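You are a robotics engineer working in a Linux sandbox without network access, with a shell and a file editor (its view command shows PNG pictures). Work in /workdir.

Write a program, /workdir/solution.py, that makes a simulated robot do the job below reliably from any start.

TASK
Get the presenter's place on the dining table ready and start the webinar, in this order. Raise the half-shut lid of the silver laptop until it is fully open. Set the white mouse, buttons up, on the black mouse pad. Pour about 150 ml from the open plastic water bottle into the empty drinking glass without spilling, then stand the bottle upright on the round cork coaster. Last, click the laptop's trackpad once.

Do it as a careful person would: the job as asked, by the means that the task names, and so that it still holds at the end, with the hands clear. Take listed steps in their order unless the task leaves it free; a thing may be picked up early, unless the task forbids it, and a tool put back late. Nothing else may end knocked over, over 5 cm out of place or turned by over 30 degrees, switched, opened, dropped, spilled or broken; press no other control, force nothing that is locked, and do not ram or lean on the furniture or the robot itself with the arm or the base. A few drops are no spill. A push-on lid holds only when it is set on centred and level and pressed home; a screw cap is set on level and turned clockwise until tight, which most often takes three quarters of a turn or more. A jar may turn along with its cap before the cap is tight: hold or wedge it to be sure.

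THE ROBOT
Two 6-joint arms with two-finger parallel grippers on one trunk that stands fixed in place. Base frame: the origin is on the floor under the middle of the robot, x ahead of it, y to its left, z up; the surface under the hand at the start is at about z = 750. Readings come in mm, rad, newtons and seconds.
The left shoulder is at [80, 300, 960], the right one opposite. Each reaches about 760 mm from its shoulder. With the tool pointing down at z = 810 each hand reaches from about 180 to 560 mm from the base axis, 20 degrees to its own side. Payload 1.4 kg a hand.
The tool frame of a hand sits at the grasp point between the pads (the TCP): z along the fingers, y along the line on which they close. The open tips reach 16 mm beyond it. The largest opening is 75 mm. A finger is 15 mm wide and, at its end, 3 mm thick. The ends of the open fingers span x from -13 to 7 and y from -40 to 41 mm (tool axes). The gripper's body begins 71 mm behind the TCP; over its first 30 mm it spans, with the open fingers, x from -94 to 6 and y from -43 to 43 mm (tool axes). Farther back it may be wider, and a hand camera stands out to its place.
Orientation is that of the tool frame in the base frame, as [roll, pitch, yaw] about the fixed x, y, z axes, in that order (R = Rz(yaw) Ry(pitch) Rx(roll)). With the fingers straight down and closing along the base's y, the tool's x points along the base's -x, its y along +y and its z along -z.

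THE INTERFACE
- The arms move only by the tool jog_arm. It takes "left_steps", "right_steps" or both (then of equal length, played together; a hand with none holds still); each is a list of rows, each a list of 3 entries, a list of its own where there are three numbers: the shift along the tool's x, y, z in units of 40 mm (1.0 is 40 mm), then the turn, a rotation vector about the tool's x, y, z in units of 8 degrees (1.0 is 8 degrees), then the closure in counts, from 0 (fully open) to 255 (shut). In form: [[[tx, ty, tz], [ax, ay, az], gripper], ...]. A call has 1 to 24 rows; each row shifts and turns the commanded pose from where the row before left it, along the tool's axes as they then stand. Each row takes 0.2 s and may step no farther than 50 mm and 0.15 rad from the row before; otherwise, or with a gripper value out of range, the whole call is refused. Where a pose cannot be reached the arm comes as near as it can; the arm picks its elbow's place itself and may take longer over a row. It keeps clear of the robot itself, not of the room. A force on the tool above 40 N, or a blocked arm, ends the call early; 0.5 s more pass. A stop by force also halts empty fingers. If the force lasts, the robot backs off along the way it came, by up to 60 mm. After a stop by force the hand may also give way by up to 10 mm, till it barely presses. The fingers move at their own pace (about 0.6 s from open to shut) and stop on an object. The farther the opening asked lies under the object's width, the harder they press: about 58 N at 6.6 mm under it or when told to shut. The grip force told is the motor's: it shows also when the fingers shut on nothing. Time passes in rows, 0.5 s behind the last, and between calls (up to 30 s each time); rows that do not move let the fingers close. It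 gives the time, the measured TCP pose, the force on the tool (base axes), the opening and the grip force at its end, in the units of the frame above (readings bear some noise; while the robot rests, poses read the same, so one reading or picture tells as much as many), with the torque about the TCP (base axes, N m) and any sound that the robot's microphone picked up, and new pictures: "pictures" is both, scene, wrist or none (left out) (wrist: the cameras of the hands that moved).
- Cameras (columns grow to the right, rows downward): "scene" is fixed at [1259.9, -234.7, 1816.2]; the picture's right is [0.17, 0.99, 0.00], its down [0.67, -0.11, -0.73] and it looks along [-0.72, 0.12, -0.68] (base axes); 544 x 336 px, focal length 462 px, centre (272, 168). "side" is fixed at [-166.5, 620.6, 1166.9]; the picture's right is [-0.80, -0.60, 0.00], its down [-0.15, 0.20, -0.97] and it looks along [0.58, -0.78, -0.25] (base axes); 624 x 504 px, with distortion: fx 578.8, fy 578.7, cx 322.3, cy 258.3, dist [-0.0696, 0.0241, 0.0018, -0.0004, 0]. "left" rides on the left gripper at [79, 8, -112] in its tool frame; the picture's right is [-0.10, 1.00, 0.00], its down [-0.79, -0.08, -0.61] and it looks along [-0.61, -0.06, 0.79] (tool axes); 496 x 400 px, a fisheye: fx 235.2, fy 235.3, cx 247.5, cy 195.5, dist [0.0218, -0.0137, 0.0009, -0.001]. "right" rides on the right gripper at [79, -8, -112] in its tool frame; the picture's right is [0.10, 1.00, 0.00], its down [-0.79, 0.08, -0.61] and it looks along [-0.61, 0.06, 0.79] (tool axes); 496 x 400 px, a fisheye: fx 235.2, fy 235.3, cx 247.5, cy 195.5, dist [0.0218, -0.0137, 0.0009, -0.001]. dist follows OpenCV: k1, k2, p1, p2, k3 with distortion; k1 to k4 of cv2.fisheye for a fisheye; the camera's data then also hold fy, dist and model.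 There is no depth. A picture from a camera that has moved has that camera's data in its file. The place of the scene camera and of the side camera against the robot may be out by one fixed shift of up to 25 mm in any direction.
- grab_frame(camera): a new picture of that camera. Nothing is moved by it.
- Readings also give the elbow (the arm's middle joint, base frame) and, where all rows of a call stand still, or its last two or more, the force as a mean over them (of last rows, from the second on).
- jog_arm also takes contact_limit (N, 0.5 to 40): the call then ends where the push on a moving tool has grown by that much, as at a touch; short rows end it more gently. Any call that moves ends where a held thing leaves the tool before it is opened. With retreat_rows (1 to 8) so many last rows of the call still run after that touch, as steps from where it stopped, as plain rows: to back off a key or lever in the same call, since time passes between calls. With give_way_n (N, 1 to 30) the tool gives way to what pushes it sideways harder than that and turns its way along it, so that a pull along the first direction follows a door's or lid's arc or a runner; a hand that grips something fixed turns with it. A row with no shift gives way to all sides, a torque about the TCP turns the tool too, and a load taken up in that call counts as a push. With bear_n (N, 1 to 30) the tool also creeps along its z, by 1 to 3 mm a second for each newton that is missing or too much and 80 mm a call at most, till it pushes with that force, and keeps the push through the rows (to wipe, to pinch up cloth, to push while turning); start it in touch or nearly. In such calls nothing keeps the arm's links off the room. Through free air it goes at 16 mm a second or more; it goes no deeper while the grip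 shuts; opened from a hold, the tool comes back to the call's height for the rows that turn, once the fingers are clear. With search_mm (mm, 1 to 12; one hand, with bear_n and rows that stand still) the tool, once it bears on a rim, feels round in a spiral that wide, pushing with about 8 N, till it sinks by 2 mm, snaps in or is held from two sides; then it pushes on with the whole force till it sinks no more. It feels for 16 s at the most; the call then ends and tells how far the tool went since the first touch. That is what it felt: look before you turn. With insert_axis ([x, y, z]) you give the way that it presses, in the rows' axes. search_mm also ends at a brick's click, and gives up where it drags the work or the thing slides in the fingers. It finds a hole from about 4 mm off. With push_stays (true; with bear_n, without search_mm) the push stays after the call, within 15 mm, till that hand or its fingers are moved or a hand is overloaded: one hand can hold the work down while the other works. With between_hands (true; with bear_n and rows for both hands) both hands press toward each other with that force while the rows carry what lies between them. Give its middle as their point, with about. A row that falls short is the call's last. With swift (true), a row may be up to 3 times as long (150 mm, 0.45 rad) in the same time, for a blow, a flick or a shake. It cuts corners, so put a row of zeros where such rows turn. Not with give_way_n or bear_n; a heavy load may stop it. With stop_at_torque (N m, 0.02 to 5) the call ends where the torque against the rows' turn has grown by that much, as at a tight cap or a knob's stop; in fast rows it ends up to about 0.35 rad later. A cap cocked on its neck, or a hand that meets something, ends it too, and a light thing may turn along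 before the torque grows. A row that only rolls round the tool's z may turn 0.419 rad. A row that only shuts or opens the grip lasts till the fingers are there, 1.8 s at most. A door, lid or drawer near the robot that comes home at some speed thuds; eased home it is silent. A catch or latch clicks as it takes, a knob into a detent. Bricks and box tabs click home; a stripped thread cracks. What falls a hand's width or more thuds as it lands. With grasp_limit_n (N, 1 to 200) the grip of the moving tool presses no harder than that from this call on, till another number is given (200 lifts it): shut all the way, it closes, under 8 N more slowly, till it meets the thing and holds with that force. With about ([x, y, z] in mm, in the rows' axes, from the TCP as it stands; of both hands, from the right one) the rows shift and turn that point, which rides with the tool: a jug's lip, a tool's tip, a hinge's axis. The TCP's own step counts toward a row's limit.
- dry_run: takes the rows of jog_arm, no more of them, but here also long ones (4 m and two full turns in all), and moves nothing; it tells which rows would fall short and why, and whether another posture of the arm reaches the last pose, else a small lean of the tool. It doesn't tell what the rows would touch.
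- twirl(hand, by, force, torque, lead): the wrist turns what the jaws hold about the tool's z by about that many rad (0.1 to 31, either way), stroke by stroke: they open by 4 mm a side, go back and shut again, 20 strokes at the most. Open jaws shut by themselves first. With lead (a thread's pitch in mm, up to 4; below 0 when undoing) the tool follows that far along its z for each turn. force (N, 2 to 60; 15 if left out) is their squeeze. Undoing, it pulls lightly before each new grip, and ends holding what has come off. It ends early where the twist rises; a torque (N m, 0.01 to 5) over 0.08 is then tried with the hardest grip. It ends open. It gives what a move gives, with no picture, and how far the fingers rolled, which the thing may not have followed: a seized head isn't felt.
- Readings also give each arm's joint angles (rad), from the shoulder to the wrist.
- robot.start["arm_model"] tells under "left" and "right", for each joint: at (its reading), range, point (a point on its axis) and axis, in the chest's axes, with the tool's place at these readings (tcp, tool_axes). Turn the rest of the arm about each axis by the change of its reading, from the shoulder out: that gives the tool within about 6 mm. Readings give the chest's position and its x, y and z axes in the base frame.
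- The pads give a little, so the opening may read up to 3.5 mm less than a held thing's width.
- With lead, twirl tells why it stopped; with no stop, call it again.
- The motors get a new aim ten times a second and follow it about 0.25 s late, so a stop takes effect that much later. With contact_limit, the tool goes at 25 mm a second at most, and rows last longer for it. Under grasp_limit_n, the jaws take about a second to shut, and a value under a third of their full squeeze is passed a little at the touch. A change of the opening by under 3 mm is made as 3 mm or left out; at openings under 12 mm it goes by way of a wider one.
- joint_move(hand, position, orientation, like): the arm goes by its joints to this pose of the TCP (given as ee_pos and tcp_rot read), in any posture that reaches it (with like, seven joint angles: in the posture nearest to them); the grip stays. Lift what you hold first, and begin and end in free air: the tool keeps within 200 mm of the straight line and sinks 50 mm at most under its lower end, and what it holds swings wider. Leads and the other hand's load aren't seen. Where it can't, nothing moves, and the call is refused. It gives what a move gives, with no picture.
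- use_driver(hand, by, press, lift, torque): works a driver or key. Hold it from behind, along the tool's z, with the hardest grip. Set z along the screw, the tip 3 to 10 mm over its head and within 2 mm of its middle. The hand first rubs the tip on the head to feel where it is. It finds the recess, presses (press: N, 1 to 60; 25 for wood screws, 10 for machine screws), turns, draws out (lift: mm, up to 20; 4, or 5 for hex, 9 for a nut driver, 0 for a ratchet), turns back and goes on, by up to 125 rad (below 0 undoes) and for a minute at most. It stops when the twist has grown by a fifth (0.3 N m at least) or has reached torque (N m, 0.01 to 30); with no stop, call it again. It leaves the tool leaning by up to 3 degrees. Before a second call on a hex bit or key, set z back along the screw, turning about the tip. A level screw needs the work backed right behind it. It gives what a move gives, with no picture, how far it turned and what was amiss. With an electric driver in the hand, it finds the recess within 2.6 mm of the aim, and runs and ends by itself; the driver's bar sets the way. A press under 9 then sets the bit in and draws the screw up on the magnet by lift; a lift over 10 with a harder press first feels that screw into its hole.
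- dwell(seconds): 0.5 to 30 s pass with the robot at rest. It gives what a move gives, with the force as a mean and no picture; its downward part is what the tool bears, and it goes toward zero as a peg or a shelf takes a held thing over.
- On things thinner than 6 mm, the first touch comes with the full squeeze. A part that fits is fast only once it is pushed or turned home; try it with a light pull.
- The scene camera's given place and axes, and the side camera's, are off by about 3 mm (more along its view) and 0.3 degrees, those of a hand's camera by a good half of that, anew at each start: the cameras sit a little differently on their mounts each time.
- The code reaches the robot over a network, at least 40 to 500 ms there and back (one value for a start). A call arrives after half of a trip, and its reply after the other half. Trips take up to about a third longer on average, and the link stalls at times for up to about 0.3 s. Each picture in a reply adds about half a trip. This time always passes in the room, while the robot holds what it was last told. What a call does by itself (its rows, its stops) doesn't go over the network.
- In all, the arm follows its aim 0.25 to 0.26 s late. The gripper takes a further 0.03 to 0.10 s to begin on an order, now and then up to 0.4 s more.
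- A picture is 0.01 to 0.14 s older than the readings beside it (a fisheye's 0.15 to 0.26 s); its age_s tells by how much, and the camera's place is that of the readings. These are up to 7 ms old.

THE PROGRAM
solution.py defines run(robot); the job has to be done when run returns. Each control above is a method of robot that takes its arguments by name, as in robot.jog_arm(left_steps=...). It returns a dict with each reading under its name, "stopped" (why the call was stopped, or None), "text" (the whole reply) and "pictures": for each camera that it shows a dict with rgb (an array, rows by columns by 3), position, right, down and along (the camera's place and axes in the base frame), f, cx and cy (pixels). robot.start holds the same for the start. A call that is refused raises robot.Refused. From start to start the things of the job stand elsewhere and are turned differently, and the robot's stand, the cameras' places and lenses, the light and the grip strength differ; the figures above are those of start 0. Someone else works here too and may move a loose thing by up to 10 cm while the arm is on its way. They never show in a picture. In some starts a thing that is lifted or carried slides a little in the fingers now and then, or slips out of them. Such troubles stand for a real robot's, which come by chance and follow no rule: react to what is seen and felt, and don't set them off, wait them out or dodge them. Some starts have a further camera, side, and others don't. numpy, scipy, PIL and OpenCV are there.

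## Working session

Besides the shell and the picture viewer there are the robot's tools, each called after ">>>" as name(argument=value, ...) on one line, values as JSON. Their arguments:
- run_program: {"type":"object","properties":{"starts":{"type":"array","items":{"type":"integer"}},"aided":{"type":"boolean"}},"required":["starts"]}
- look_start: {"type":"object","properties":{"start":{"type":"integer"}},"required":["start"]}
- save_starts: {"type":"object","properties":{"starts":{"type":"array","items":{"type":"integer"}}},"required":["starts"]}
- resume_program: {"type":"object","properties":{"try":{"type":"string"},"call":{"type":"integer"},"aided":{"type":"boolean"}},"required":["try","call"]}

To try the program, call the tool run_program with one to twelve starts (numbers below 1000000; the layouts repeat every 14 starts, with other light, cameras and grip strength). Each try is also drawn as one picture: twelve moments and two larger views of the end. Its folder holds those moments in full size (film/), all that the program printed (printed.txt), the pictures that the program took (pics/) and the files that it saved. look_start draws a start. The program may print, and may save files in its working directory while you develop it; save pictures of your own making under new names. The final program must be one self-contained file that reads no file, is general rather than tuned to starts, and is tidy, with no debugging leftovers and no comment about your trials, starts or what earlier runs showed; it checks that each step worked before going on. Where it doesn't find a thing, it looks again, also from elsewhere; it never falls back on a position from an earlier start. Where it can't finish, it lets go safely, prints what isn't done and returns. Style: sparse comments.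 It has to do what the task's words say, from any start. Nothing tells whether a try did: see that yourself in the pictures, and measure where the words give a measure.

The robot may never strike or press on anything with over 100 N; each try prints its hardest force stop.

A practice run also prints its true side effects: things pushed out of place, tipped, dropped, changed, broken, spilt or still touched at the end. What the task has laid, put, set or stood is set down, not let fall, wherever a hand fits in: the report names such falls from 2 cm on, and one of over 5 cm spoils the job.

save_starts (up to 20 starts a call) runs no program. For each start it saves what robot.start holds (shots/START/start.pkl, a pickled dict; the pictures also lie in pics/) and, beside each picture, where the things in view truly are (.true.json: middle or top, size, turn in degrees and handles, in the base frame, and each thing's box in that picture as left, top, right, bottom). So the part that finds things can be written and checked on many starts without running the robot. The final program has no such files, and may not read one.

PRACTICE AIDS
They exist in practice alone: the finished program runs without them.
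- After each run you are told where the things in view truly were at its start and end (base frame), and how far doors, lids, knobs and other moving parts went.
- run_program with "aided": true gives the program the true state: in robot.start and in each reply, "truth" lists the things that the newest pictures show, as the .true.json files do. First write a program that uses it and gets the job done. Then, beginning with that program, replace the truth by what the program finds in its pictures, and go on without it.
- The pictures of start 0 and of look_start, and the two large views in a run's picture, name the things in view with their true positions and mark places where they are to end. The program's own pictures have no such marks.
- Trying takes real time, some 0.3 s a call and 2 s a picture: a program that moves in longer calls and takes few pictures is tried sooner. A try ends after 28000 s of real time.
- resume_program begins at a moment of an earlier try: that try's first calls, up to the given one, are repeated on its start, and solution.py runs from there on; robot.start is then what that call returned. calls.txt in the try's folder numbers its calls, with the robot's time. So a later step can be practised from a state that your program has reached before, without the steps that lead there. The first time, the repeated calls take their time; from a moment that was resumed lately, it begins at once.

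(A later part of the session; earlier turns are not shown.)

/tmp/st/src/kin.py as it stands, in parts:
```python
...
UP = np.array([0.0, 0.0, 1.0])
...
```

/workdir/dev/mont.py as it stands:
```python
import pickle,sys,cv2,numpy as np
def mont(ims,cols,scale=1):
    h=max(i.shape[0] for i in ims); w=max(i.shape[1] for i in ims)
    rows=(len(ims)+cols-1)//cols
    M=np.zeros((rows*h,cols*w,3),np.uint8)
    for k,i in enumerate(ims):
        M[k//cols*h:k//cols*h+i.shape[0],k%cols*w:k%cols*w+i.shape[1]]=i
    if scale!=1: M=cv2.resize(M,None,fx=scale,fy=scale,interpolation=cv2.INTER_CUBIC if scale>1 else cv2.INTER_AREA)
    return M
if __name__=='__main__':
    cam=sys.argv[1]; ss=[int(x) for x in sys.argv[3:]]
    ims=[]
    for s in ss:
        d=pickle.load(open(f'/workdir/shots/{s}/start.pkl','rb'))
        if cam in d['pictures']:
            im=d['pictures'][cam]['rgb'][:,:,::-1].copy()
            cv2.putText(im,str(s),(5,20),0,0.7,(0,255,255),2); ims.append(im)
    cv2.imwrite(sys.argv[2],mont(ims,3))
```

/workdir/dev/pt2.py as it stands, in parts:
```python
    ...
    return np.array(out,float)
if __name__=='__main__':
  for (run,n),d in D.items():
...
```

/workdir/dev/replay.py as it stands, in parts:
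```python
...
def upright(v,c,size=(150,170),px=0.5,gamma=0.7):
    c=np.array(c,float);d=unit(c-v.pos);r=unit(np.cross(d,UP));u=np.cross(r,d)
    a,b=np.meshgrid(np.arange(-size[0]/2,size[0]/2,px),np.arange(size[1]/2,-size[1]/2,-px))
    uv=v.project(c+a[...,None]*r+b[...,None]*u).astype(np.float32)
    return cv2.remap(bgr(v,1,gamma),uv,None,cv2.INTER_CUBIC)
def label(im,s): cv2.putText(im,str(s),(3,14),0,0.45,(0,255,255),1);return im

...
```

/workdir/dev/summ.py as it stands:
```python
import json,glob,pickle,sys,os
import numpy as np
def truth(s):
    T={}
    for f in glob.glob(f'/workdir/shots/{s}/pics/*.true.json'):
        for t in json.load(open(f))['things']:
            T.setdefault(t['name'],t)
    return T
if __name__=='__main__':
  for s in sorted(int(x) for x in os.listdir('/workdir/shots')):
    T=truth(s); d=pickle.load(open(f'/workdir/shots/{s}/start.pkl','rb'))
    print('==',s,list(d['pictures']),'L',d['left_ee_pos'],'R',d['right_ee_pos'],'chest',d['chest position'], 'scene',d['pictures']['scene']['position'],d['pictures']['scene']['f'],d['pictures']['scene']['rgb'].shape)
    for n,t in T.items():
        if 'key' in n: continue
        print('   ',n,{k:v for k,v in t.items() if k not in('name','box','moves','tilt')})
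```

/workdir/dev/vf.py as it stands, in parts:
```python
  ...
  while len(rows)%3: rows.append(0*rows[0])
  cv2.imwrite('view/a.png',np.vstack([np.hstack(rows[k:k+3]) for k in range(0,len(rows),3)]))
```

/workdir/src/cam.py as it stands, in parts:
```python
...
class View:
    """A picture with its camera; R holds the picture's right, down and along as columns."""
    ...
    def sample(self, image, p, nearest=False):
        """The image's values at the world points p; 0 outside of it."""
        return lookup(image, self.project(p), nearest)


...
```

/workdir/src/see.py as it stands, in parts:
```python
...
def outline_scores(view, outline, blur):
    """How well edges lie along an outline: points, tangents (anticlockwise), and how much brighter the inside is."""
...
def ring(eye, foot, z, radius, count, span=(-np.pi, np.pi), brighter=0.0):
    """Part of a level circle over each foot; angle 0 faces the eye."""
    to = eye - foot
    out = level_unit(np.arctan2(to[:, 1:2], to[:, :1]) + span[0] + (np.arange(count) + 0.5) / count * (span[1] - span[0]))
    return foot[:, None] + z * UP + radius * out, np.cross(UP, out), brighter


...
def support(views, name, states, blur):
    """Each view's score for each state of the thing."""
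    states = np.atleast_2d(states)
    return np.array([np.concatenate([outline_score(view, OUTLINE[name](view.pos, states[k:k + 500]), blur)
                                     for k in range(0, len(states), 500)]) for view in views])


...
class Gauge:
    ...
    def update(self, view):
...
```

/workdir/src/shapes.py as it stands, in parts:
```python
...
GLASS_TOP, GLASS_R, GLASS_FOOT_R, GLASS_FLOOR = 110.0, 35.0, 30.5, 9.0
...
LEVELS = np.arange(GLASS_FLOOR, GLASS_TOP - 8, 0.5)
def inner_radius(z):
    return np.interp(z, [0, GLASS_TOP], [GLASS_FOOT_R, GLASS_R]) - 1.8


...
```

```bash
cd /workdir && cat dev/lib.py | head -30; cat > dev/pk1.py <<'E'
exec(open('/workdir/dev/lib.py').read())
def restore(d):
    v=View.__new__(View);v.__dict__.update(d);v.edges={}
    v.grey=v.rgb.astype(np.float32).mean(-1) if 'grey' not in d or d['grey'] is None else d['grey']
    return v
def load(f):
    d=pickle.load(open(f,'rb'));d['V']=[restore(x) for x in d['V']];return d
E
python3 - <<'E'
exec(open('/workdir/dev/pk1.py').read())
for n in ('044_start165_0','043_start149_0'):
    d=load('cache/pk/%s.pkl'%n);print({k:(type(v),len(v) if hasattr(v,'__len__') else v) for k,v in d.items()});print(d['V'][0].__dict__.keys());print(d['turn'],d['t'],d['tilt'])
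E
cat src/cam.py
```

```text
import sys,pickle,json,glob,os,time
for f in open('/workdir/src/ORDER').read().split():
    if os.path.exists(f'/workdir/src/{f}.py'): exec(compile(open(f'/workdir/src/{f}.py').read(),f'/workdir/src/{f}.py','exec'))
np.set_printoptions(precision=3,suppress=True,linewidth=200)
sys.path.insert(0,'/workdir/dev')
from summ import truth
from mont import mont
def load(s): return pickle.load(open(f'/workdir/shots/{s}/start.pkl','rb'))
def draw(im,v,P,col=(0,255,0),sc=1,closed=False,dots=False):
    uv=(v.project(P)+0.5)*sc-0.5
    if dots:
        for p in uv.reshape(-1,2): cv2.circle(im,tuple(int(x) for x in np.round(p)),1,col,-1)
    else: cv2.polylines(im,[np.round(uv*16).astype(np.int32)],closed,col,1,cv2.LINE_AA,4)
def circ(c,r,z,n=48):
    a=np.linspace(0,2*np.pi,n); return np.stack([c[0]+r*np.cos(a),c[1]+r*np.sin(a),np.full(n,z)],-1)
def draw_truth(im,v,T,sc=1):
    if 'cork coaster' in T: draw(im,v,circ(T['cork coaster']['centre'],50,756),sc=sc)
    if 'water bottle' in T:
        c=T['water bottle']['centre']
        for r,z in((32,755),(14,963)): draw(im,v,circ(c,r,z),sc=sc)
    if 'drinking glass' in T:
        c=T['drinking glass']['centre']
        for r,z in((28,750),(35.5,860)): draw(im,v,circ(c,r,z),sc=sc)
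    if 'computer mouse' in T:
        t=T['computer mouse'];R=rot(2,np.radians(t['yaw']));draw(im,v,np.array([[-29,-51,0],[29,-51,0],[29,51,0],[-29,51,0]])@R.T+t['centre'],sc=sc,closed=True)
    if 'laptop lid' in T:
        t=T['laptop lid'];a=unit(t['axis']);n=np.cross(UP,a);an=np.radians(t['now']);e=n*np.cos(an)+UP*np.sin(an);p=np.array(t['pivot'])
        def rect(e,p):
            c=[p-176*a,p+176*a,p+176*a+243*e,p-176*a+243*e,p-176*a]
            return np.concatenate([np.linspace(c[i],c[i+1],20) for i in range(4)])
{'V': (<class 'list'>, 38), 'glass': (<class 'numpy.ndarray'>, 3), 'turn': (<class 'NoneType'>, None), 't': (<class 'NoneType'>, None), 'tilt': (<class 'NoneType'>, None)}
dict_keys(['rgb', 'h', 'w', 'pos', 'R', 'f', 'c', 'fisheye', 'k', 'hand', 'q', 'load', 'told', 'slack', 'edges', 'grey', 'free', 'call'])
None None None
{'V': (<class 'list'>, 29), 'glass': (<class 'numpy.ndarray'>, 3), 'turn': (<class 'list'>, 29), 't': (<class 'list'>, 29), 'tilt': (<class 'list'>, 29)}
dict_keys(['rgb', 'h', 'w', 'pos', 'R', 'f', 'c', 'fisheye', 'k', 'hand', 'q', 'load', 'told', 'slack', 'edges', 'grey', 'free', 'call', 't', 'tilt'])
[np.float64(0.0), np.float64(2.6330673402701765), np.float64(4.811225003675999), np.float64(7.139986885403698), np.float64(8.963957741729649), np.float64(10.527966551385594), np.float64(12.647284618751042), np.float64(14.632910224875404), np.float64(17.055114746781587), np.float64(18.321986792280338), np.float64(21.193768416715315), np.float64(22.556444059214343), np.float64(24.790520123880576), np.float64(26.845182712638668), np.float64(28.419677776675023), np.float64(30.676980329784016), np.float64(32.85594511470264), np.float64(34.542507381381824), np.float64(36.521453134281145), np.float64(37.54647379694499), np.float64(39.22845475633204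), np.float64(39.532924338401635), np.float64(40.29897979727518), np.float64(40.74732016285605), np.float64(41.460098058276664), np.float64(41.62170155917295), np.float64(42.09186954371621), np.float64(42.220962784000704), np.float64(5.700658839527961)] [339.2, 350.1, 352.2, 354.3, 356.3, 358.7, 361.0, 363.1, 365.1, 367.0, 369.1, 371.2, 373.4, 375.5, 377.7, 380.3, 382.4, 384.4, 386.4, 388.4, 390.5, 392.3, 394.2, 396.1, 397.9, 400.5, 402.3, 404.2, 407.5] [None, None, None, None, None, None, None, None, None, None, None, None, None, None, None, None, None, None, None, None, None, None, None, None, None, None, None, None, None]
GRIPPER_OUTLINE = {
    "left": [(184, 160), (198, 180), (198, 288), (247, 288), (247, 264), (309, 258), (299, 150), (313, 148),
             (388, 220), (406, 258), (366, 332), (325, 372), (325, 400), (188, 400), (188, 370), (140, 325), (98, 264)],
    "right": [(180, 150), (196, 150), (186, 260), (248, 266), (248, 292), (293, 292), (295, 180), (306, 162), (318, 166),
              (398, 267), (352, 335), (308, 372), (308, 400), (173, 400), (173, 372), (125, 332), (86, 266), (104, 222)]}


class View:
    """A picture with its camera; R holds the picture's right, down and along as columns."""

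    def __init__(self, pic, hand=None, q=None, load=0.0, gap=75.0):
        self.rgb = np.asarray(pic["rgb"])
        self.h, self.w = self.rgb.shape[:2]
        self.pos = np.array(pic["position"], float)
        u, _, vt = np.linalg.svd(np.array([pic["right"], pic["down"], pic["along"]], float).T)
        self.R = u @ vt
        self.f = np.array([pic["f"], pic.get("fy", pic["f"])], float)
        self.c = np.array([pic["cx"], pic["cy"]], float)
        self.fisheye = pic.get("model") == "fisheye"
        self.k = np.zeros(5)
        if pic.get("dist") is not None:
            self.k[:len(pic["dist"])] = pic["dist"]
        if not self.k.any():
            self.c -= 0.5
        self.hand, self.q, self.load = hand, q, load
        self.told = self.pos, self.R
        self.slack, self.edges = np.zeros(6), {}
        self.grey = self.rgb.astype(np.float32).mean(-1)
        self.free = np.ones((self.h, self.w), np.uint8)
        if hand:
            self.free[:] = 0
            cv2.circle(self.free, (int(self.c[0]), int(self.c[1])), int(1.095 * self.f[0]), 1, -1)
            outline = np.array(GRIPPER_OUTLINE[hand])
            cv2.fillPoly(self.free, [cv2.convexHull(outline) if gap < 59 else outline], 0)

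    def _bend(self, t):
        k, s = self.k, t * t
        return t * (1 + s * (k[0] + s * (k[1] + s * (k[2] + s * k[3]))))

    def _distort(self, xy):
        k, x, y = self.k, xy[..., 0], xy[..., 1]
        s = np.minimum(x * x + y * y, 2.0)
        g = 1 + s * (k[0] + s * (k[1] + s * k[4]))
        return np.stack([x * g + 2 * k[2] * x * y + k[3] * (s + 2 * x * x),
                         y * g + k[2] * (s + 2 * y * y) + 2 * k[3] * x * y], -1)

    def pixels(self, d):
        if self.fisheye:
            r = np.maximum(np.hypot(d[..., 0], d[..., 1]), 1e-9)
            t = np.minimum(np.arctan2(r, d[..., 2]), 1.6)
            return d[..., :2] * (self._bend(t) / r)[..., None] * self.f + self.c
        return self._distort(d[..., :2] / np.maximum(d[..., 2:], 1e-3)) * self.f + self.c

    def project(self, p):
        return self.pixels((np.asarray(p, float) - self.pos) @ self.R)

    def bearings(self, uv):
        xy = (np.asarray(uv, float) - self.c) / self.f
        if self.fisheye:
            r = np.maximum(np.linalg.norm(xy, axis=-1), 1e-9)
            t = r.copy()
            for _ in range(6):
                t = t + r - self._bend(t)
            return np.concatenate([xy * (np.sin(t) / r)[..., None], np.cos(t)[..., None]], -1)
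        g = xy.copy()
        for _ in range(6):
            g = g + xy - self._distort(g)
        return unit(np.concatenate([g, np.ones_like(g[..., :1])], -1))

    def sample(self, image, p, nearest=False):
        """The image's values at the world points p; 0 outside of it."""
        return lookup(image, self.project(p), nearest)


def lookup(image, uv, nearest=False):
    flat = uv.reshape(-1, 2).astype(np.float32)
    grid = np.concatenate([flat, np.zeros((-len(flat) % 256, 2), np.float32)]).reshape(-1, 256, 2)
    out = cv2.remap(image, grid, None, cv2.INTER_NEAREST if nearest else cv2.INTER_LINEAR)
    return out.reshape((-1,) + image.shape[2:])[:len(flat)].reshape(uv.shape[:-1] + image.shape[2:])
```

```bash
cd /workdir && export OMP_NUM_THREADS=1 OPENBLAS_NUM_THREADS=1 && cat > dev/pk2.py <<'E'
exec(open('/workdir/dev/pk1.py').read())
out={}
for f in sorted(glob.glob('cache/pk/*.pkl')):
    d=load(f);V=d['V'];g=d['glass']
    o=ring(V[0].pos,g[None],0,1,48)[0]-g;P=g+LEVELS[:,None,None]*UP+inner_radius(LEVELS)[:,None,None]*o;T=np.cross(UP,o)
    raw=np.array([outline_scores(v,(P,T,0),1.2) for v in V],np.float32)
    logs=[cv2.GaussianBlur(np.log(v.rgb.astype(np.float32)+25),(0,0),0.8) for v in V]
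    col=np.array([v.sample(l,P) for v,l in zip(V,logs)],np.float16)
    ol=[support([v],'glass',g,1.2).item() for v in V]
    out[os.path.basename(f)[:-6]]=dict(raw=raw,col=col,turn=d['turn'],t=d['t'],calls=[v.call for v in V],outline=ol,eye=V[0].pos-g)
pickle.dump(out,open('cache/pks.pkl','wb'))
E
time python3 dev/pk2.py
cat > dev/pk3.py <<'E'
exec(open('/workdir/dev/lib.py').read())
D=pickle.load(open('cache/pks.pkl','rb'))
def comb(gain):
    near,far=gain[...,15:33].mean(-1),np.roll(gain,24,-1)[...,15:33].mean(-1)
    return near+far+np.minimum(near,far)
def S_of(d): return comb(d['raw'][1:]-np.maximum(d['raw'][0],0))
def old(S,level=GLASS_FLOOR):
    ev=-np.abs(LEVELS-level);ceil=level+20;wet=False;out=[];rise=LEVELS[:,None]-LEVELS;cost=np.where(rise<0,-0.3*rise,0.01*rise+0.001*rise**2)
    for s in S:
        ev=(ev-cost).max(1)+np.maximum(s-0.3,0)*(LEVELS<ceil);k=ev.argmax();wet=wet or s[k]>0.5 or s.max()>0.8;ceil+=12*wet;out.append((LEVELS[k],wet,s[k]))
    return np.array(out,float)
def heat(S,paths,name,n=22,lo=0,hi=1.6,w=6):
    S=S[-n:];im=cv2.applyColorMap((np.clip((S.T[::-1]-lo)/(hi-lo),0,1)*255).astype(np.uint8),cv2.COLORMAP_INFERNO);im=cv2.resize(im,None,fx=w,fy=1,interpolation=cv2.INTER_NEAREST)
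    for L,c in paths:
        for k,z in enumerate(L[-n:]): cv2.circle(im,(k*w+w//2,int((LEVELS[-1]-z)*2)),1,c,-1)
    im=np.pad(im,((0,2),(0,n*w+2-im.shape[1]),(0,0)),constant_values=90);cv2.putText(im,name,(2,12),0,0.4,(255,255,255),1);return im
def sheet(ims,f,cols=12):
    while len(ims)%cols: ims.append(0*ims[0])
    cv2.imwrite(f,np.vstack([np.hstack(ims[k:k+cols]) for k in range(0,len(ims),cols)]))
if __name__=='__main__':
    sheet([heat(S_of(d),[(old(S_of(d))[:,0],(0,255,0))],k.replace('_start',' ')) for k,d in D.items()],'view/a.png')
E
python3 dev/pk3.py
```

```text
real	1m39.148s
user	1m35.527s
sys	0m1.513s
```

View /workdir/view/a.png

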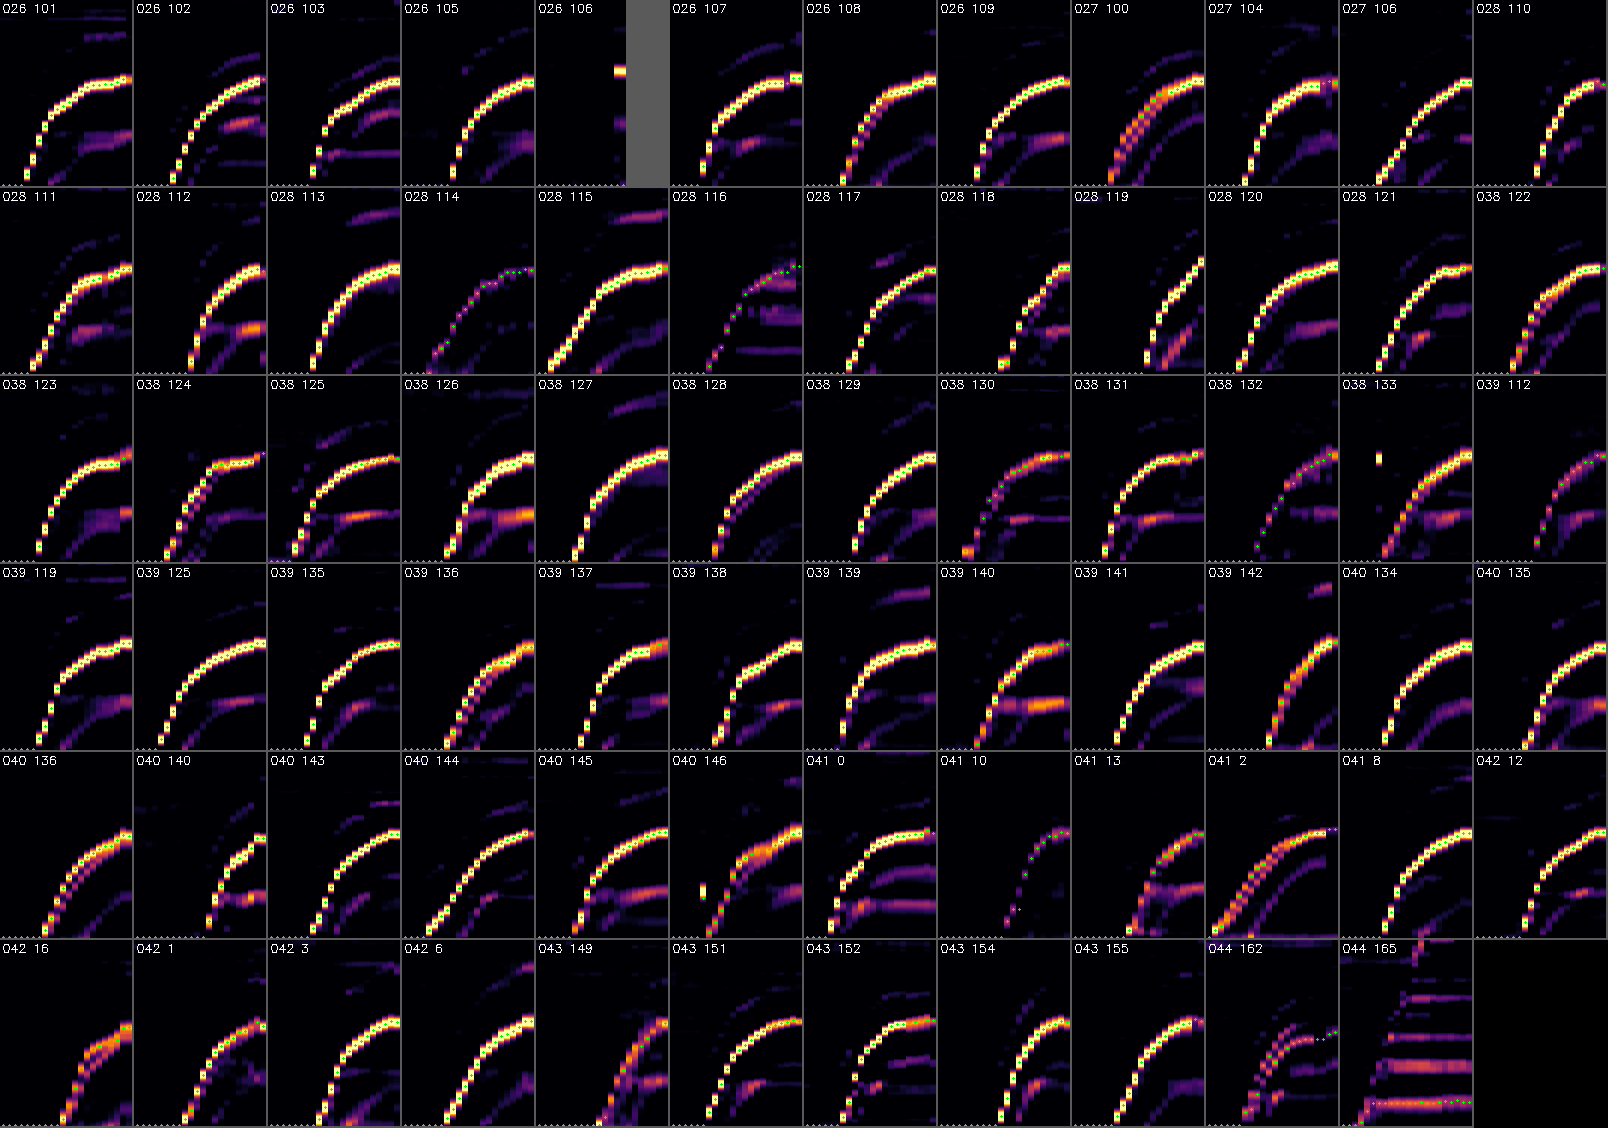

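```bash
cd /workdir && export OMP_NUM_THREADS=1 OPENBLAS_NUM_THREADS=1 && cat > dev/pk4.py <<'E'
exec(open('/workdir/dev/replay.py').read())
exec(open('/workdir/dev/pk1.py').read().split('\n',1)[1])
exec(open('/workdir/dev/pk3.py').read().split('\n',1)[1].split("if __name__")[0])
rows=[]
for n in sys.argv[1:]:
    d=load('cache/pk/%s_0.pkl'%n);V=d['V'];g=d['glass'];L=old(S_of(D[n]));w=int(L[:,1].argmax())+1
    T=[upright(v,g+[0,0,58],(84,132),0.7).astype(np.float32) for v in V];ks=list(range(w-1,min(w+11,len(V))));ks+=[ks[-1]]*(12-len(ks))
    rows.append(np.hstack([label(T[k].astype(np.uint8),V[k].call) for k in ks]))
    rows.append(np.hstack([np.clip(128+160*(np.log(T[k]+25)-np.log(T[0]+25)),0,255).astype(np.uint8) for k in ks]))
cv2.imwrite('view/b.png',np.vstack(rows))
E
python3 dev/pk4.py 044_start165 028_start114 041_start10
```

```text
(no output)
```

View /workdir/view/b.png

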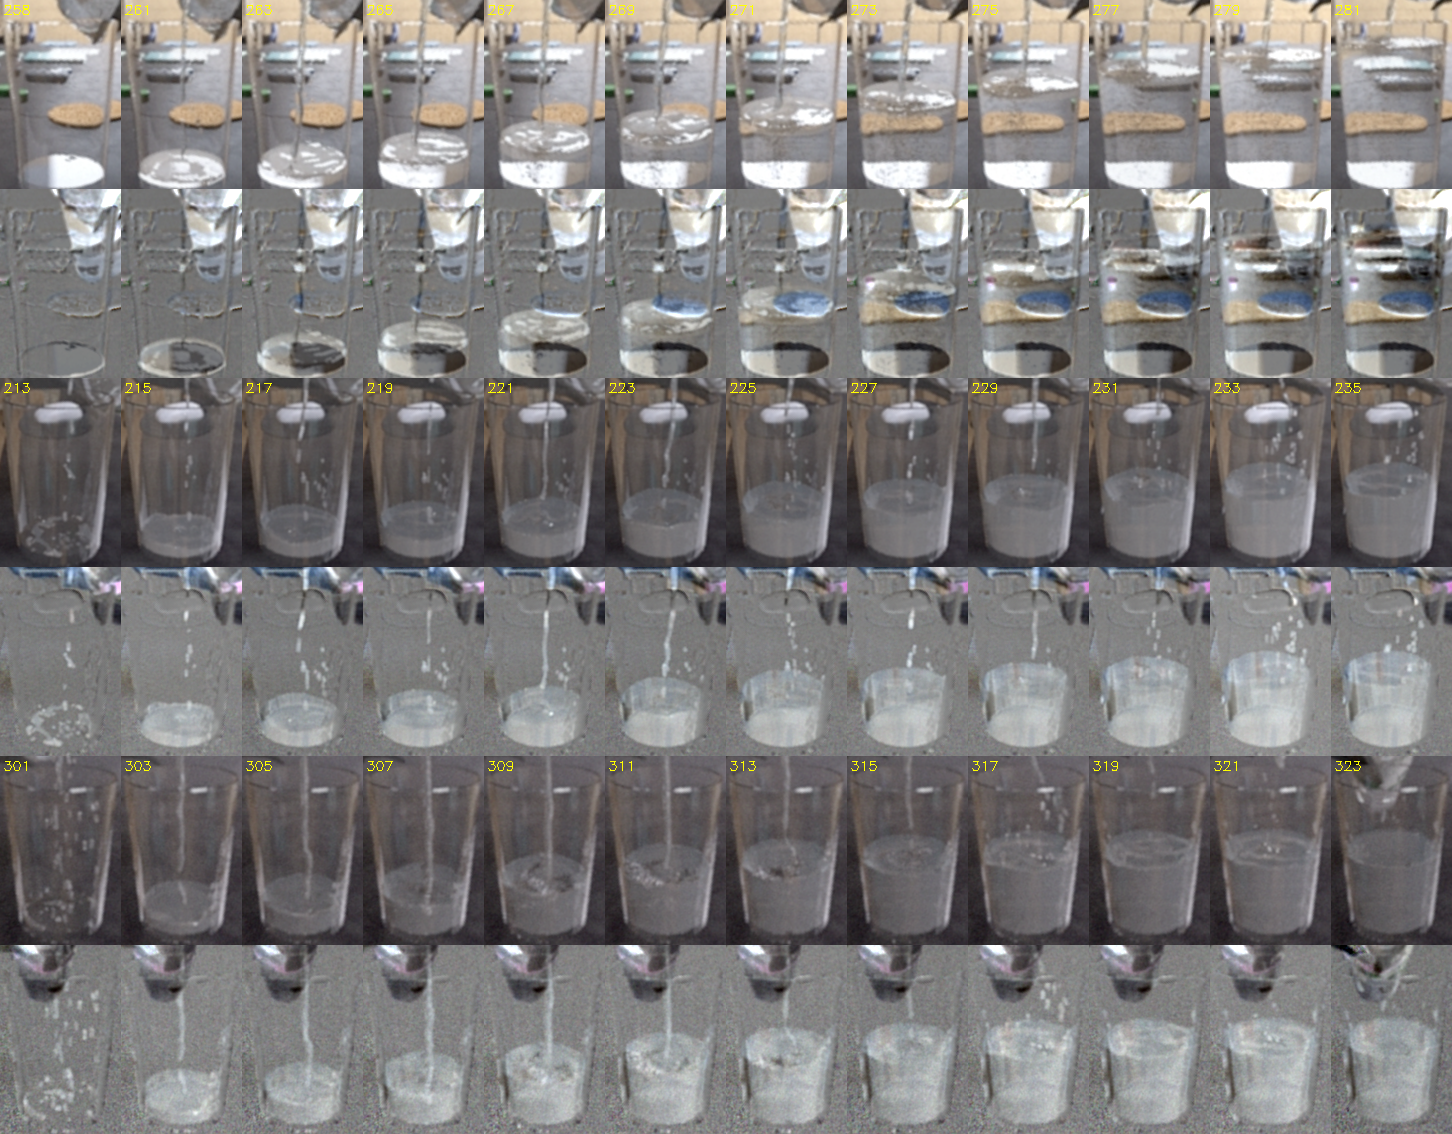

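```bash
cd /workdir && export OMP_NUM_THREADS=1 OPENBLAS_NUM_THREADS=1 && cat > dev/pk5.py <<'E'
exec(open('/workdir/dev/pk3.py').read().split("if __name__")[0])
FAR=np.r_[-8:8]
def change(d,q=40):
    c=d['col'].astype(np.float32)[:,:,FAR];diff=np.abs(c[1:]-c[0]).mean(-1)
    return np.percentile(diff,q,axis=-1)
if __name__=='__main__':
    sheet([heat(change(d),[(old(S_of(d))[:,0],(0,255,0))],k.replace('_start',' '),hi=0.25) for k,d in D.items()],'view/a.png')
E
python3 - <<'E'
import numpy as np
# which indices face away from the eye
a=-np.pi+(np.arange(48)+.5)/48*2*np.pi;print(np.degrees(a[np.r_[-8:8]]).round())
E
python3 dev/pk5.py
```

```text
[ 124.  131.  139.  146.  154.  161.  169.  176. -176. -169. -161. -154.
 -146. -139. -131. -124.]
```

View /workdir/view/a.png

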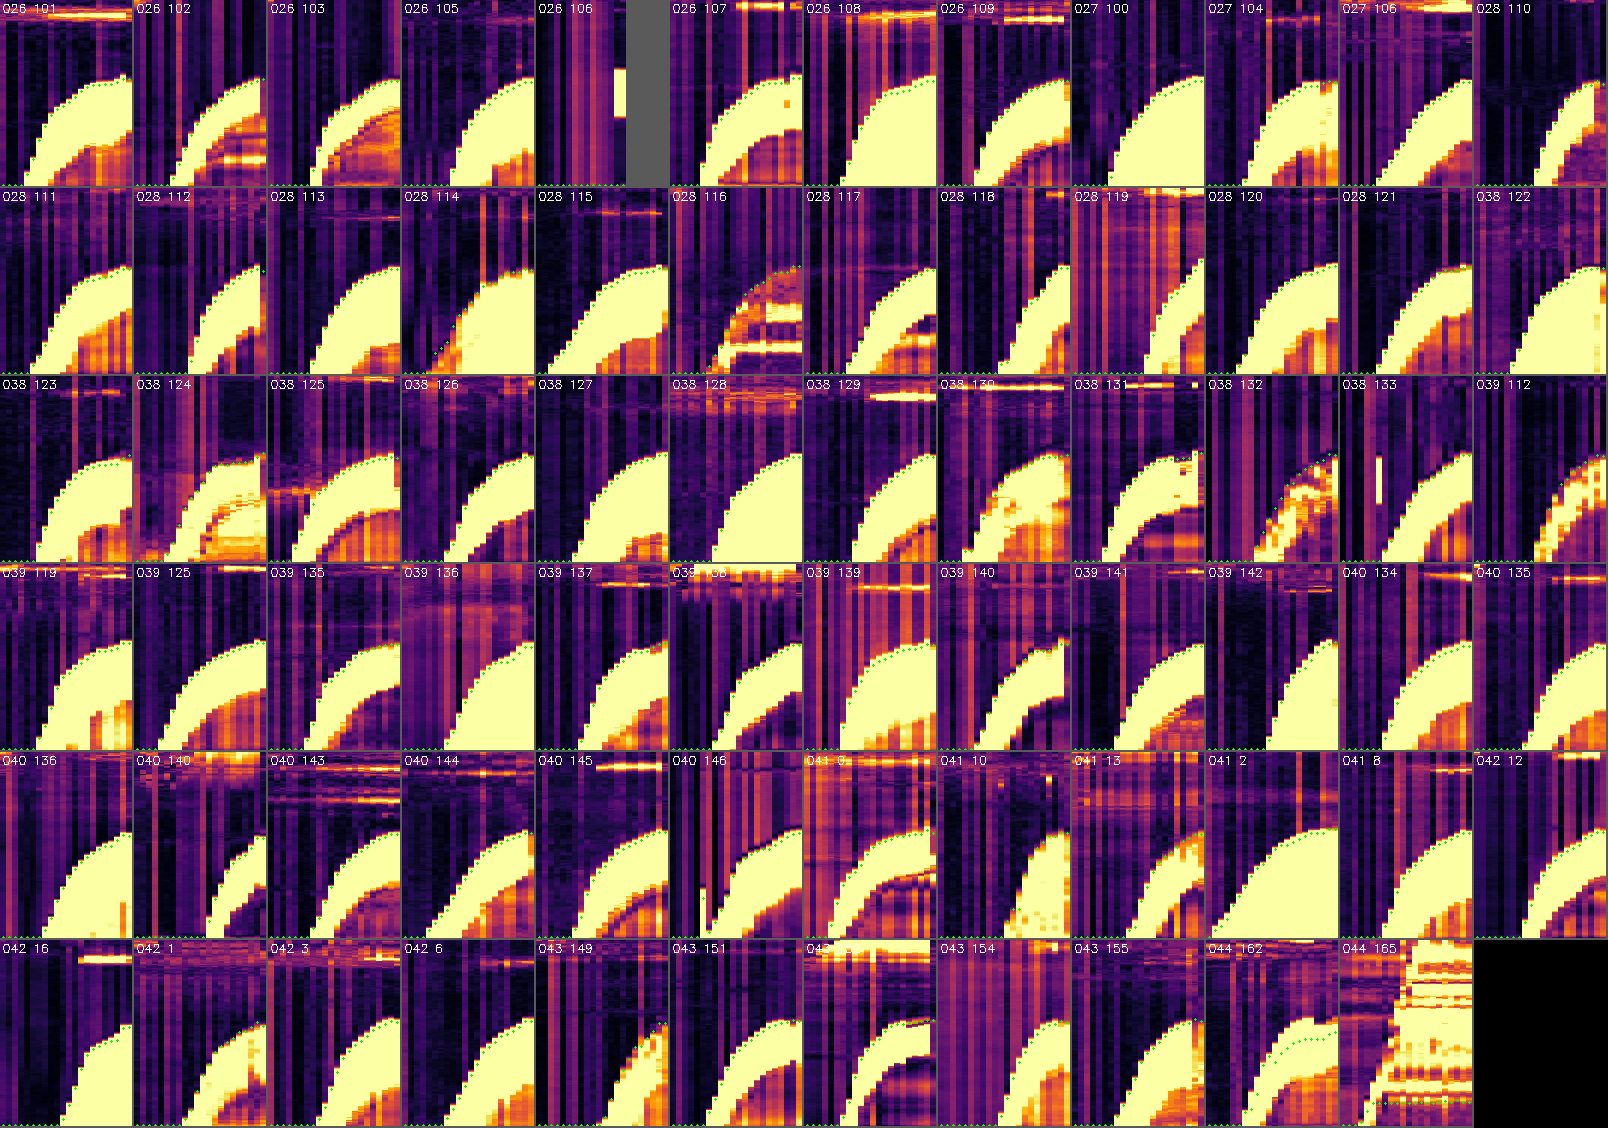

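```bash
cd /workdir && export OMP_NUM_THREADS=1 OPENBLAS_NUM_THREADS=1 && cat > dev/pk6.py <<'E'
exec(open('/workdir/dev/pk1.py').read())
D=pickle.load(open('cache/pks.pkl','rb'))
def diffmap(v,e):
    d=cv2.GaussianBlur(np.log((v.rgb+np.float32(25))/(e.rgb+np.float32(25))),(0,0),0.8)
    return np.abs(d-np.median(d[::4,::4][v.free[::4,::4]>0],0)).mean(-1)
for f in sorted(glob.glob('cache/pk/*.pkl')):
    d=load(f);V=d['V'];g=d['glass']
    o=ring(V[0].pos,g[None],0,1,48)[0]-g;P=g+LEVELS[:,None,None]*UP+inner_radius(LEVELS)[:,None,None]*o
    k=os.path.basename(f)[:-6];D[k].pop('col',None)
    D[k]['d0']=np.array([v.sample(diffmap(v,V[0]),P) for v in V[1:]],np.float32)
    D[k]['d1']=np.array([v.sample(diffmap(v,u),P) for u,v in zip(V,V[1:])],np.float32)
pickle.dump(D,open('cache/pks2.pkl','wb'))
E
time python3 dev/pk6.py
cat > dev/pk7.py <<'E'
exec(open('/workdir/dev/pk3.py').read().split("if __name__")[0].replace('pks.pkl','pks2.pkl'))
FAR=np.r_[-8:8]
def change(d,q=40,key='d0'): return np.percentile(d[key][:,:,FAR],q,axis=-1)
OFF=LEVELS-LEVELS[:,None]
def window(a,b):
    W=((OFF>=a)&(OFF<=b)).astype(float);return W/np.maximum(W.sum(1,keepdims=True),1)
def step(C,eps=0.03):
    below,above,far=C@window(-3,0).T,C@window(2,5).T,C@window(2,20).T
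    return np.log((np.minimum(below,0.25)+eps)/(np.maximum(above,far)+eps))
if __name__=='__main__':
    sheet([heat(step(change(d)),[(old(S_of(d))[:,0],(0,255,0))],k.replace('_start',' '),hi=2) for k,d in D.items()],'view/a.png')
E
python3 dev/pk7.py
```

```text
real	0m43.450s
user	0m41.392s
sys	0m1.400s
```

View /workdir/view/a.png

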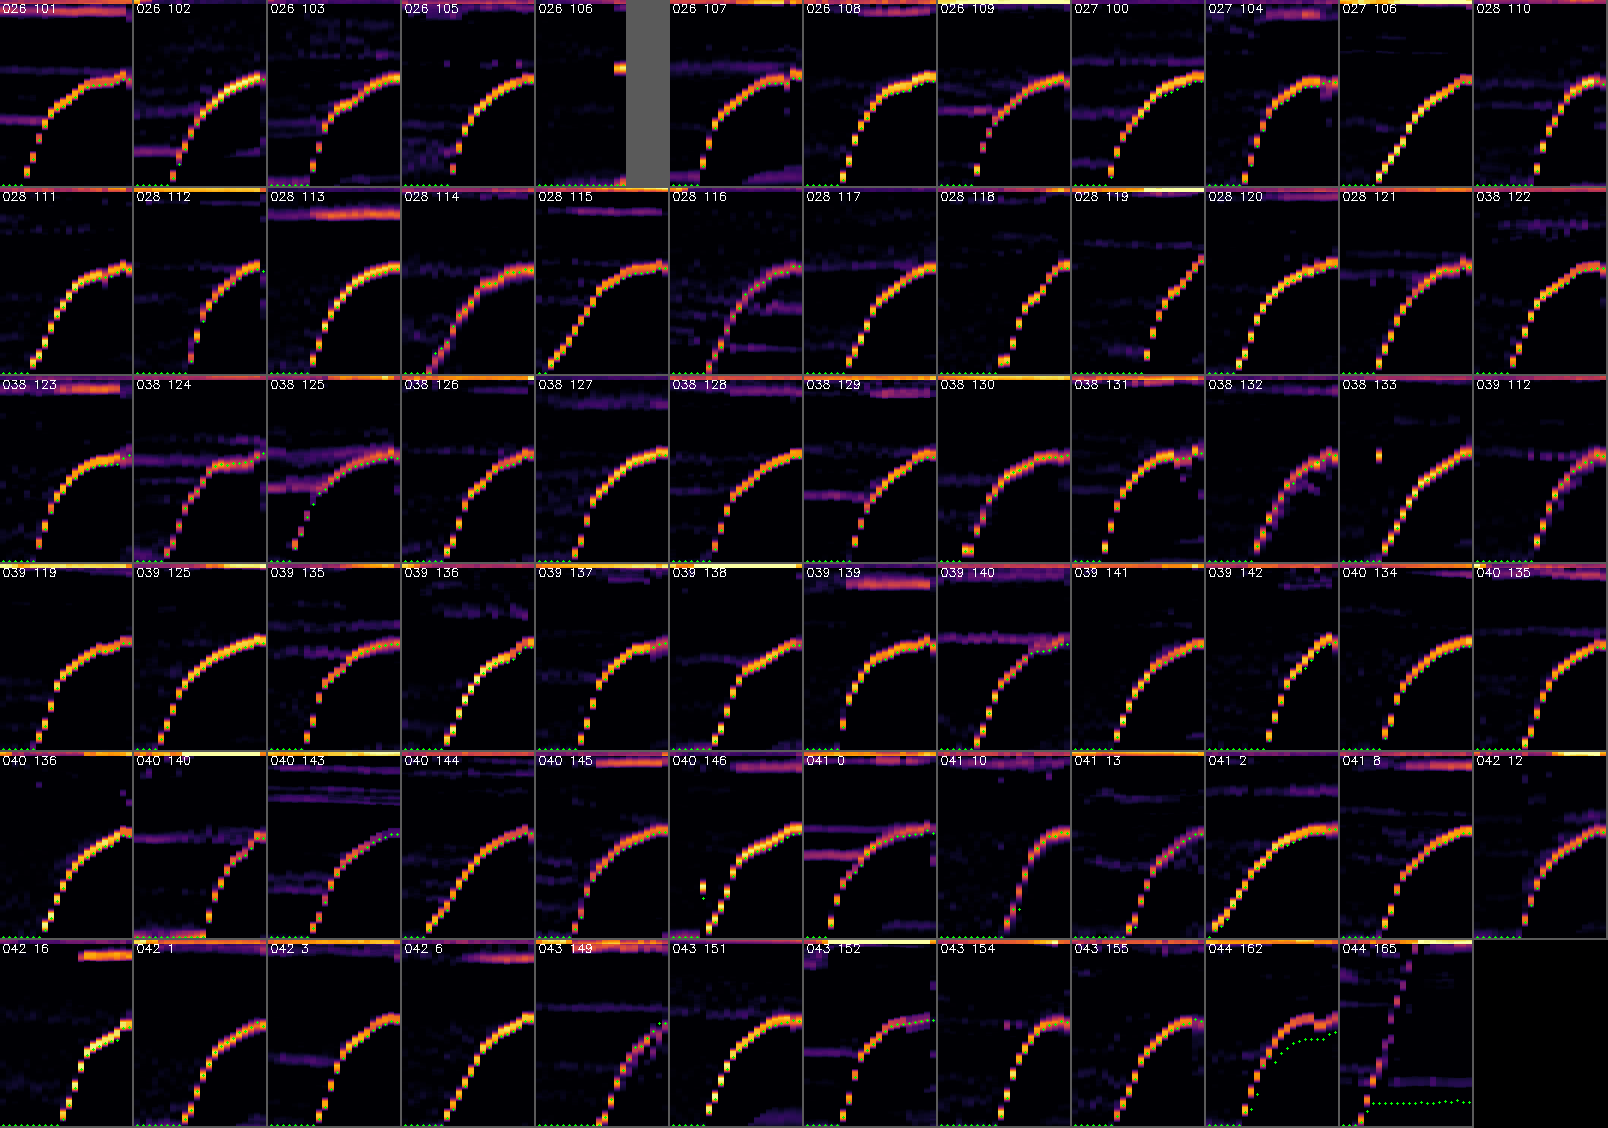

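```bash
cd /workdir && export OMP_NUM_THREADS=1 OPENBLAS_NUM_THREADS=1 && cat > dev/pk6.py <<'E'
exec(open('/workdir/dev/pk1.py').read())
D=pickle.load(open('cache/pks2.pkl','rb'))
def diffmap(v,e):
    now,before=(cv2.GaussianBlur(np.log(x.rgb+np.float32(25)),(0,0),0.8) for x in (v,e))
    now-=np.median((now-before)[v.free>0][::9],0)
    k=np.ones((3,3),np.uint8)
    return np.abs(now-np.clip(now,cv2.erode(before,k),cv2.dilate(before,k))).mean(-1)
Z=np.arange(GLASS_FLOOR-10,GLASS_TOP+15,0.5)
for f in sorted(glob.glob('cache/pk/*.pkl')):
    d=load(f);V=d['V'];g=d['glass']
    o=ring(V[0].pos,g[None],0,1,48)[0]-g;P=g+Z[:,None,None]*UP+inner_radius(Z)[:,None,None]*o
    k=os.path.basename(f)[:-6];D[k].pop('d1',None)
    D[k]['d2']=np.array([v.sample(diffmap(v,V[0]),P) for v in V[1:]],np.float32)
pickle.dump(D,open('cache/pks2.pkl','wb'))
E
time python3 dev/pk6.py
cat > dev/pk7.py <<'E'
exec(open('/workdir/dev/pk3.py').read().split("if __name__")[0].replace('pks.pkl','pks2.pkl'))
FAR=np.r_[-8:8]
Z=np.arange(GLASS_FLOOR-10,GLASS_TOP+15,0.5)
def change(d,q=40,key='d2'): return np.percentile(d[key][:,:,FAR],q,axis=-1)
OFF=Z-LEVELS[:,None]
def window(a,b):
    W=((OFF>=a)&(OFF<=b)).astype(float);return W/np.maximum(W.sum(1,keepdims=True),1)
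def step(C,eps=0.02,cap=0.2):
    below,above,far=C@window(-3,0).T,C@window(1.5,4.5).T,C@window(1.5,20).T
    return np.log((np.minimum(below,cap)+eps)/(np.maximum(above,far)+eps))
if __name__=='__main__':
    sheet([heat(step(change(d,50)),[(old(S_of(d))[:,0],(0,255,0))],k.replace('_start',' '),hi=2.4) for k,d in D.items()],'view/a.png')
E
python3 dev/pk7.py
```

```text
real	0m39.149s
user	0m37.171s
sys	0m1.670s
```

View /workdir/view/a.png

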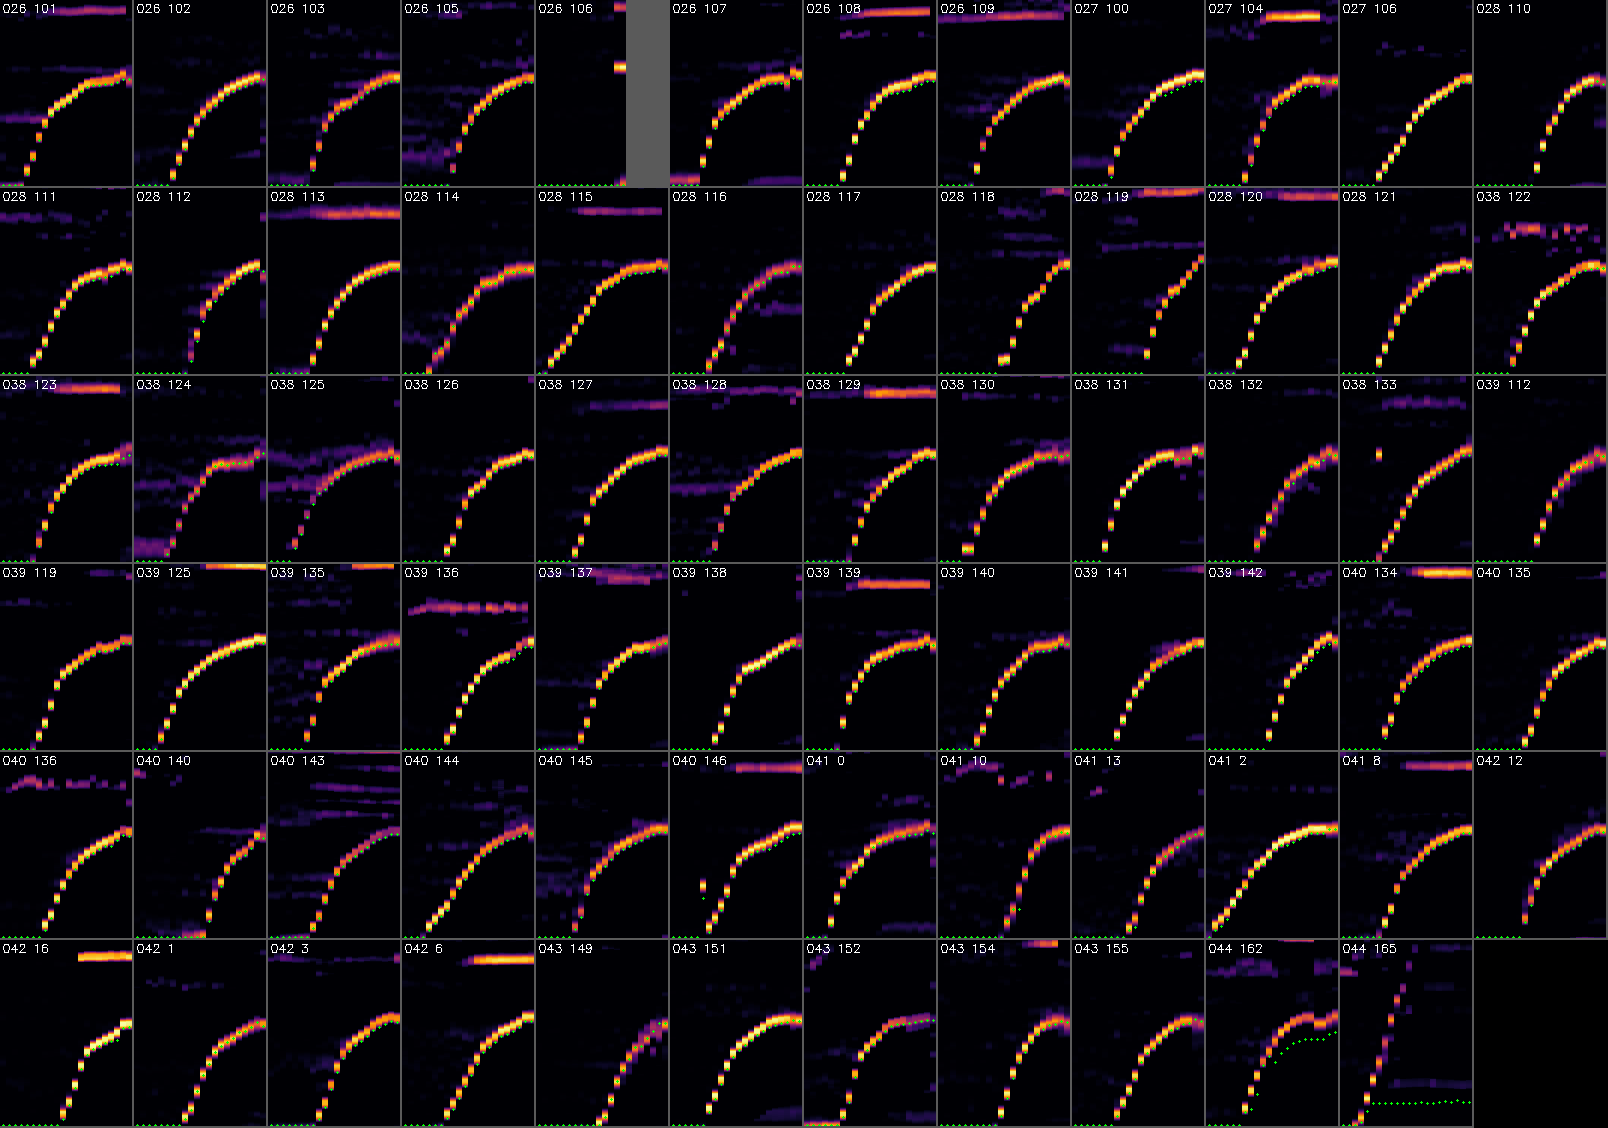

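```bash
cd /workdir && export OMP_NUM_THREADS=1 OPENBLAS_NUM_THREADS=1 && cat > dev/pk8.py <<'E'
exec(open('/workdir/dev/pk7.py').read().split("if __name__")[0])
def step2(C,eps=0.02,cap=0.2):
    C=np.minimum(C,cap)
    below,above=(f(C@window(*a).T,C@window(*b).T) for f,a,b in ((np.minimum,(-2,1),(-12,1)),(np.maximum,(3,6),(3,20))))
    return np.log((below+eps)/(above+eps))
def track(S,level=GLASS_FLOOR,base=0.3,w1=0.5,w2=0.8):
    ev=-np.abs(LEVELS-level);ceil=level+20;wet=False;out=[];rise=LEVELS[:,None]-LEVELS;cost=np.where(rise<0,-0.3*rise,0.01*rise+0.001*rise**2)
    for s in S:
        ev=(ev-cost).max(1)+np.maximum(s-base,0)*(LEVELS<ceil);k=ev.argmax();wet=wet or s[k]>w1 or s.max()>w2;ceil+=12*wet;out.append((LEVELS[k],wet,s[k]))
    return np.array(out,float)
def both(d): return 0.6*S_of(d)+0.6*step2(change(d,50))
if __name__=='__main__':
    for k,d in D.items():
        E=S_of(d);P=step2(change(d,50));B=both(d);L0=old(E);L=track(B);w0,w=int(L0[:,1].argmax()),int(L[:,1].argmax())
        far=np.abs(LEVELS-L[:,:1])>7;fl=np.where(far,B,-9).max(1);first=int((L[:,0]>GLASS_FLOOR+1).argmax())
        print(k,'wet',w0,w,first,'dry max %.2f'%(B[:max(w0-1,1)].max()),'end %.1f %.1f step-only %.1f'%(L0[-2,0],L[-2,0],track(P)[-2,0]),'maxdiff %.1f'%np.abs(L0[:,0]-L[:,0]).max(),'true min %.2f med %.2f false max %.2f'%(L[w+1:-1,2].min(initial=9),np.median(L[w:,2]),fl[w+1:].max(initial=0)))
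    sheet([heat(both(d),[(track(both(d))[:,0],(0,255,0))],k.replace('_start',' '),hi=2) for k,d in D.items()],'view/a.png')
E
python3 dev/pk8.py
```

```text
Traceback (most recent call last):
  File "/workdir/dev/pk8.py", line 1, in <module>
    exec(open('/workdir/dev/pk7.py').read().split("if __name__")[0])
    ~~~~^^^^^^^^^^^^^^^^^^^^^^^^^^^^^^^^^^^^^^^^^^^^^^^^^^^^^^^^^^^^
  File "<string>", line 1
    exec(open('/workdir/dev/pk3.py').read().split("
                                                  ^
SyntaxError: unterminated string literal (detected at line 1)
```

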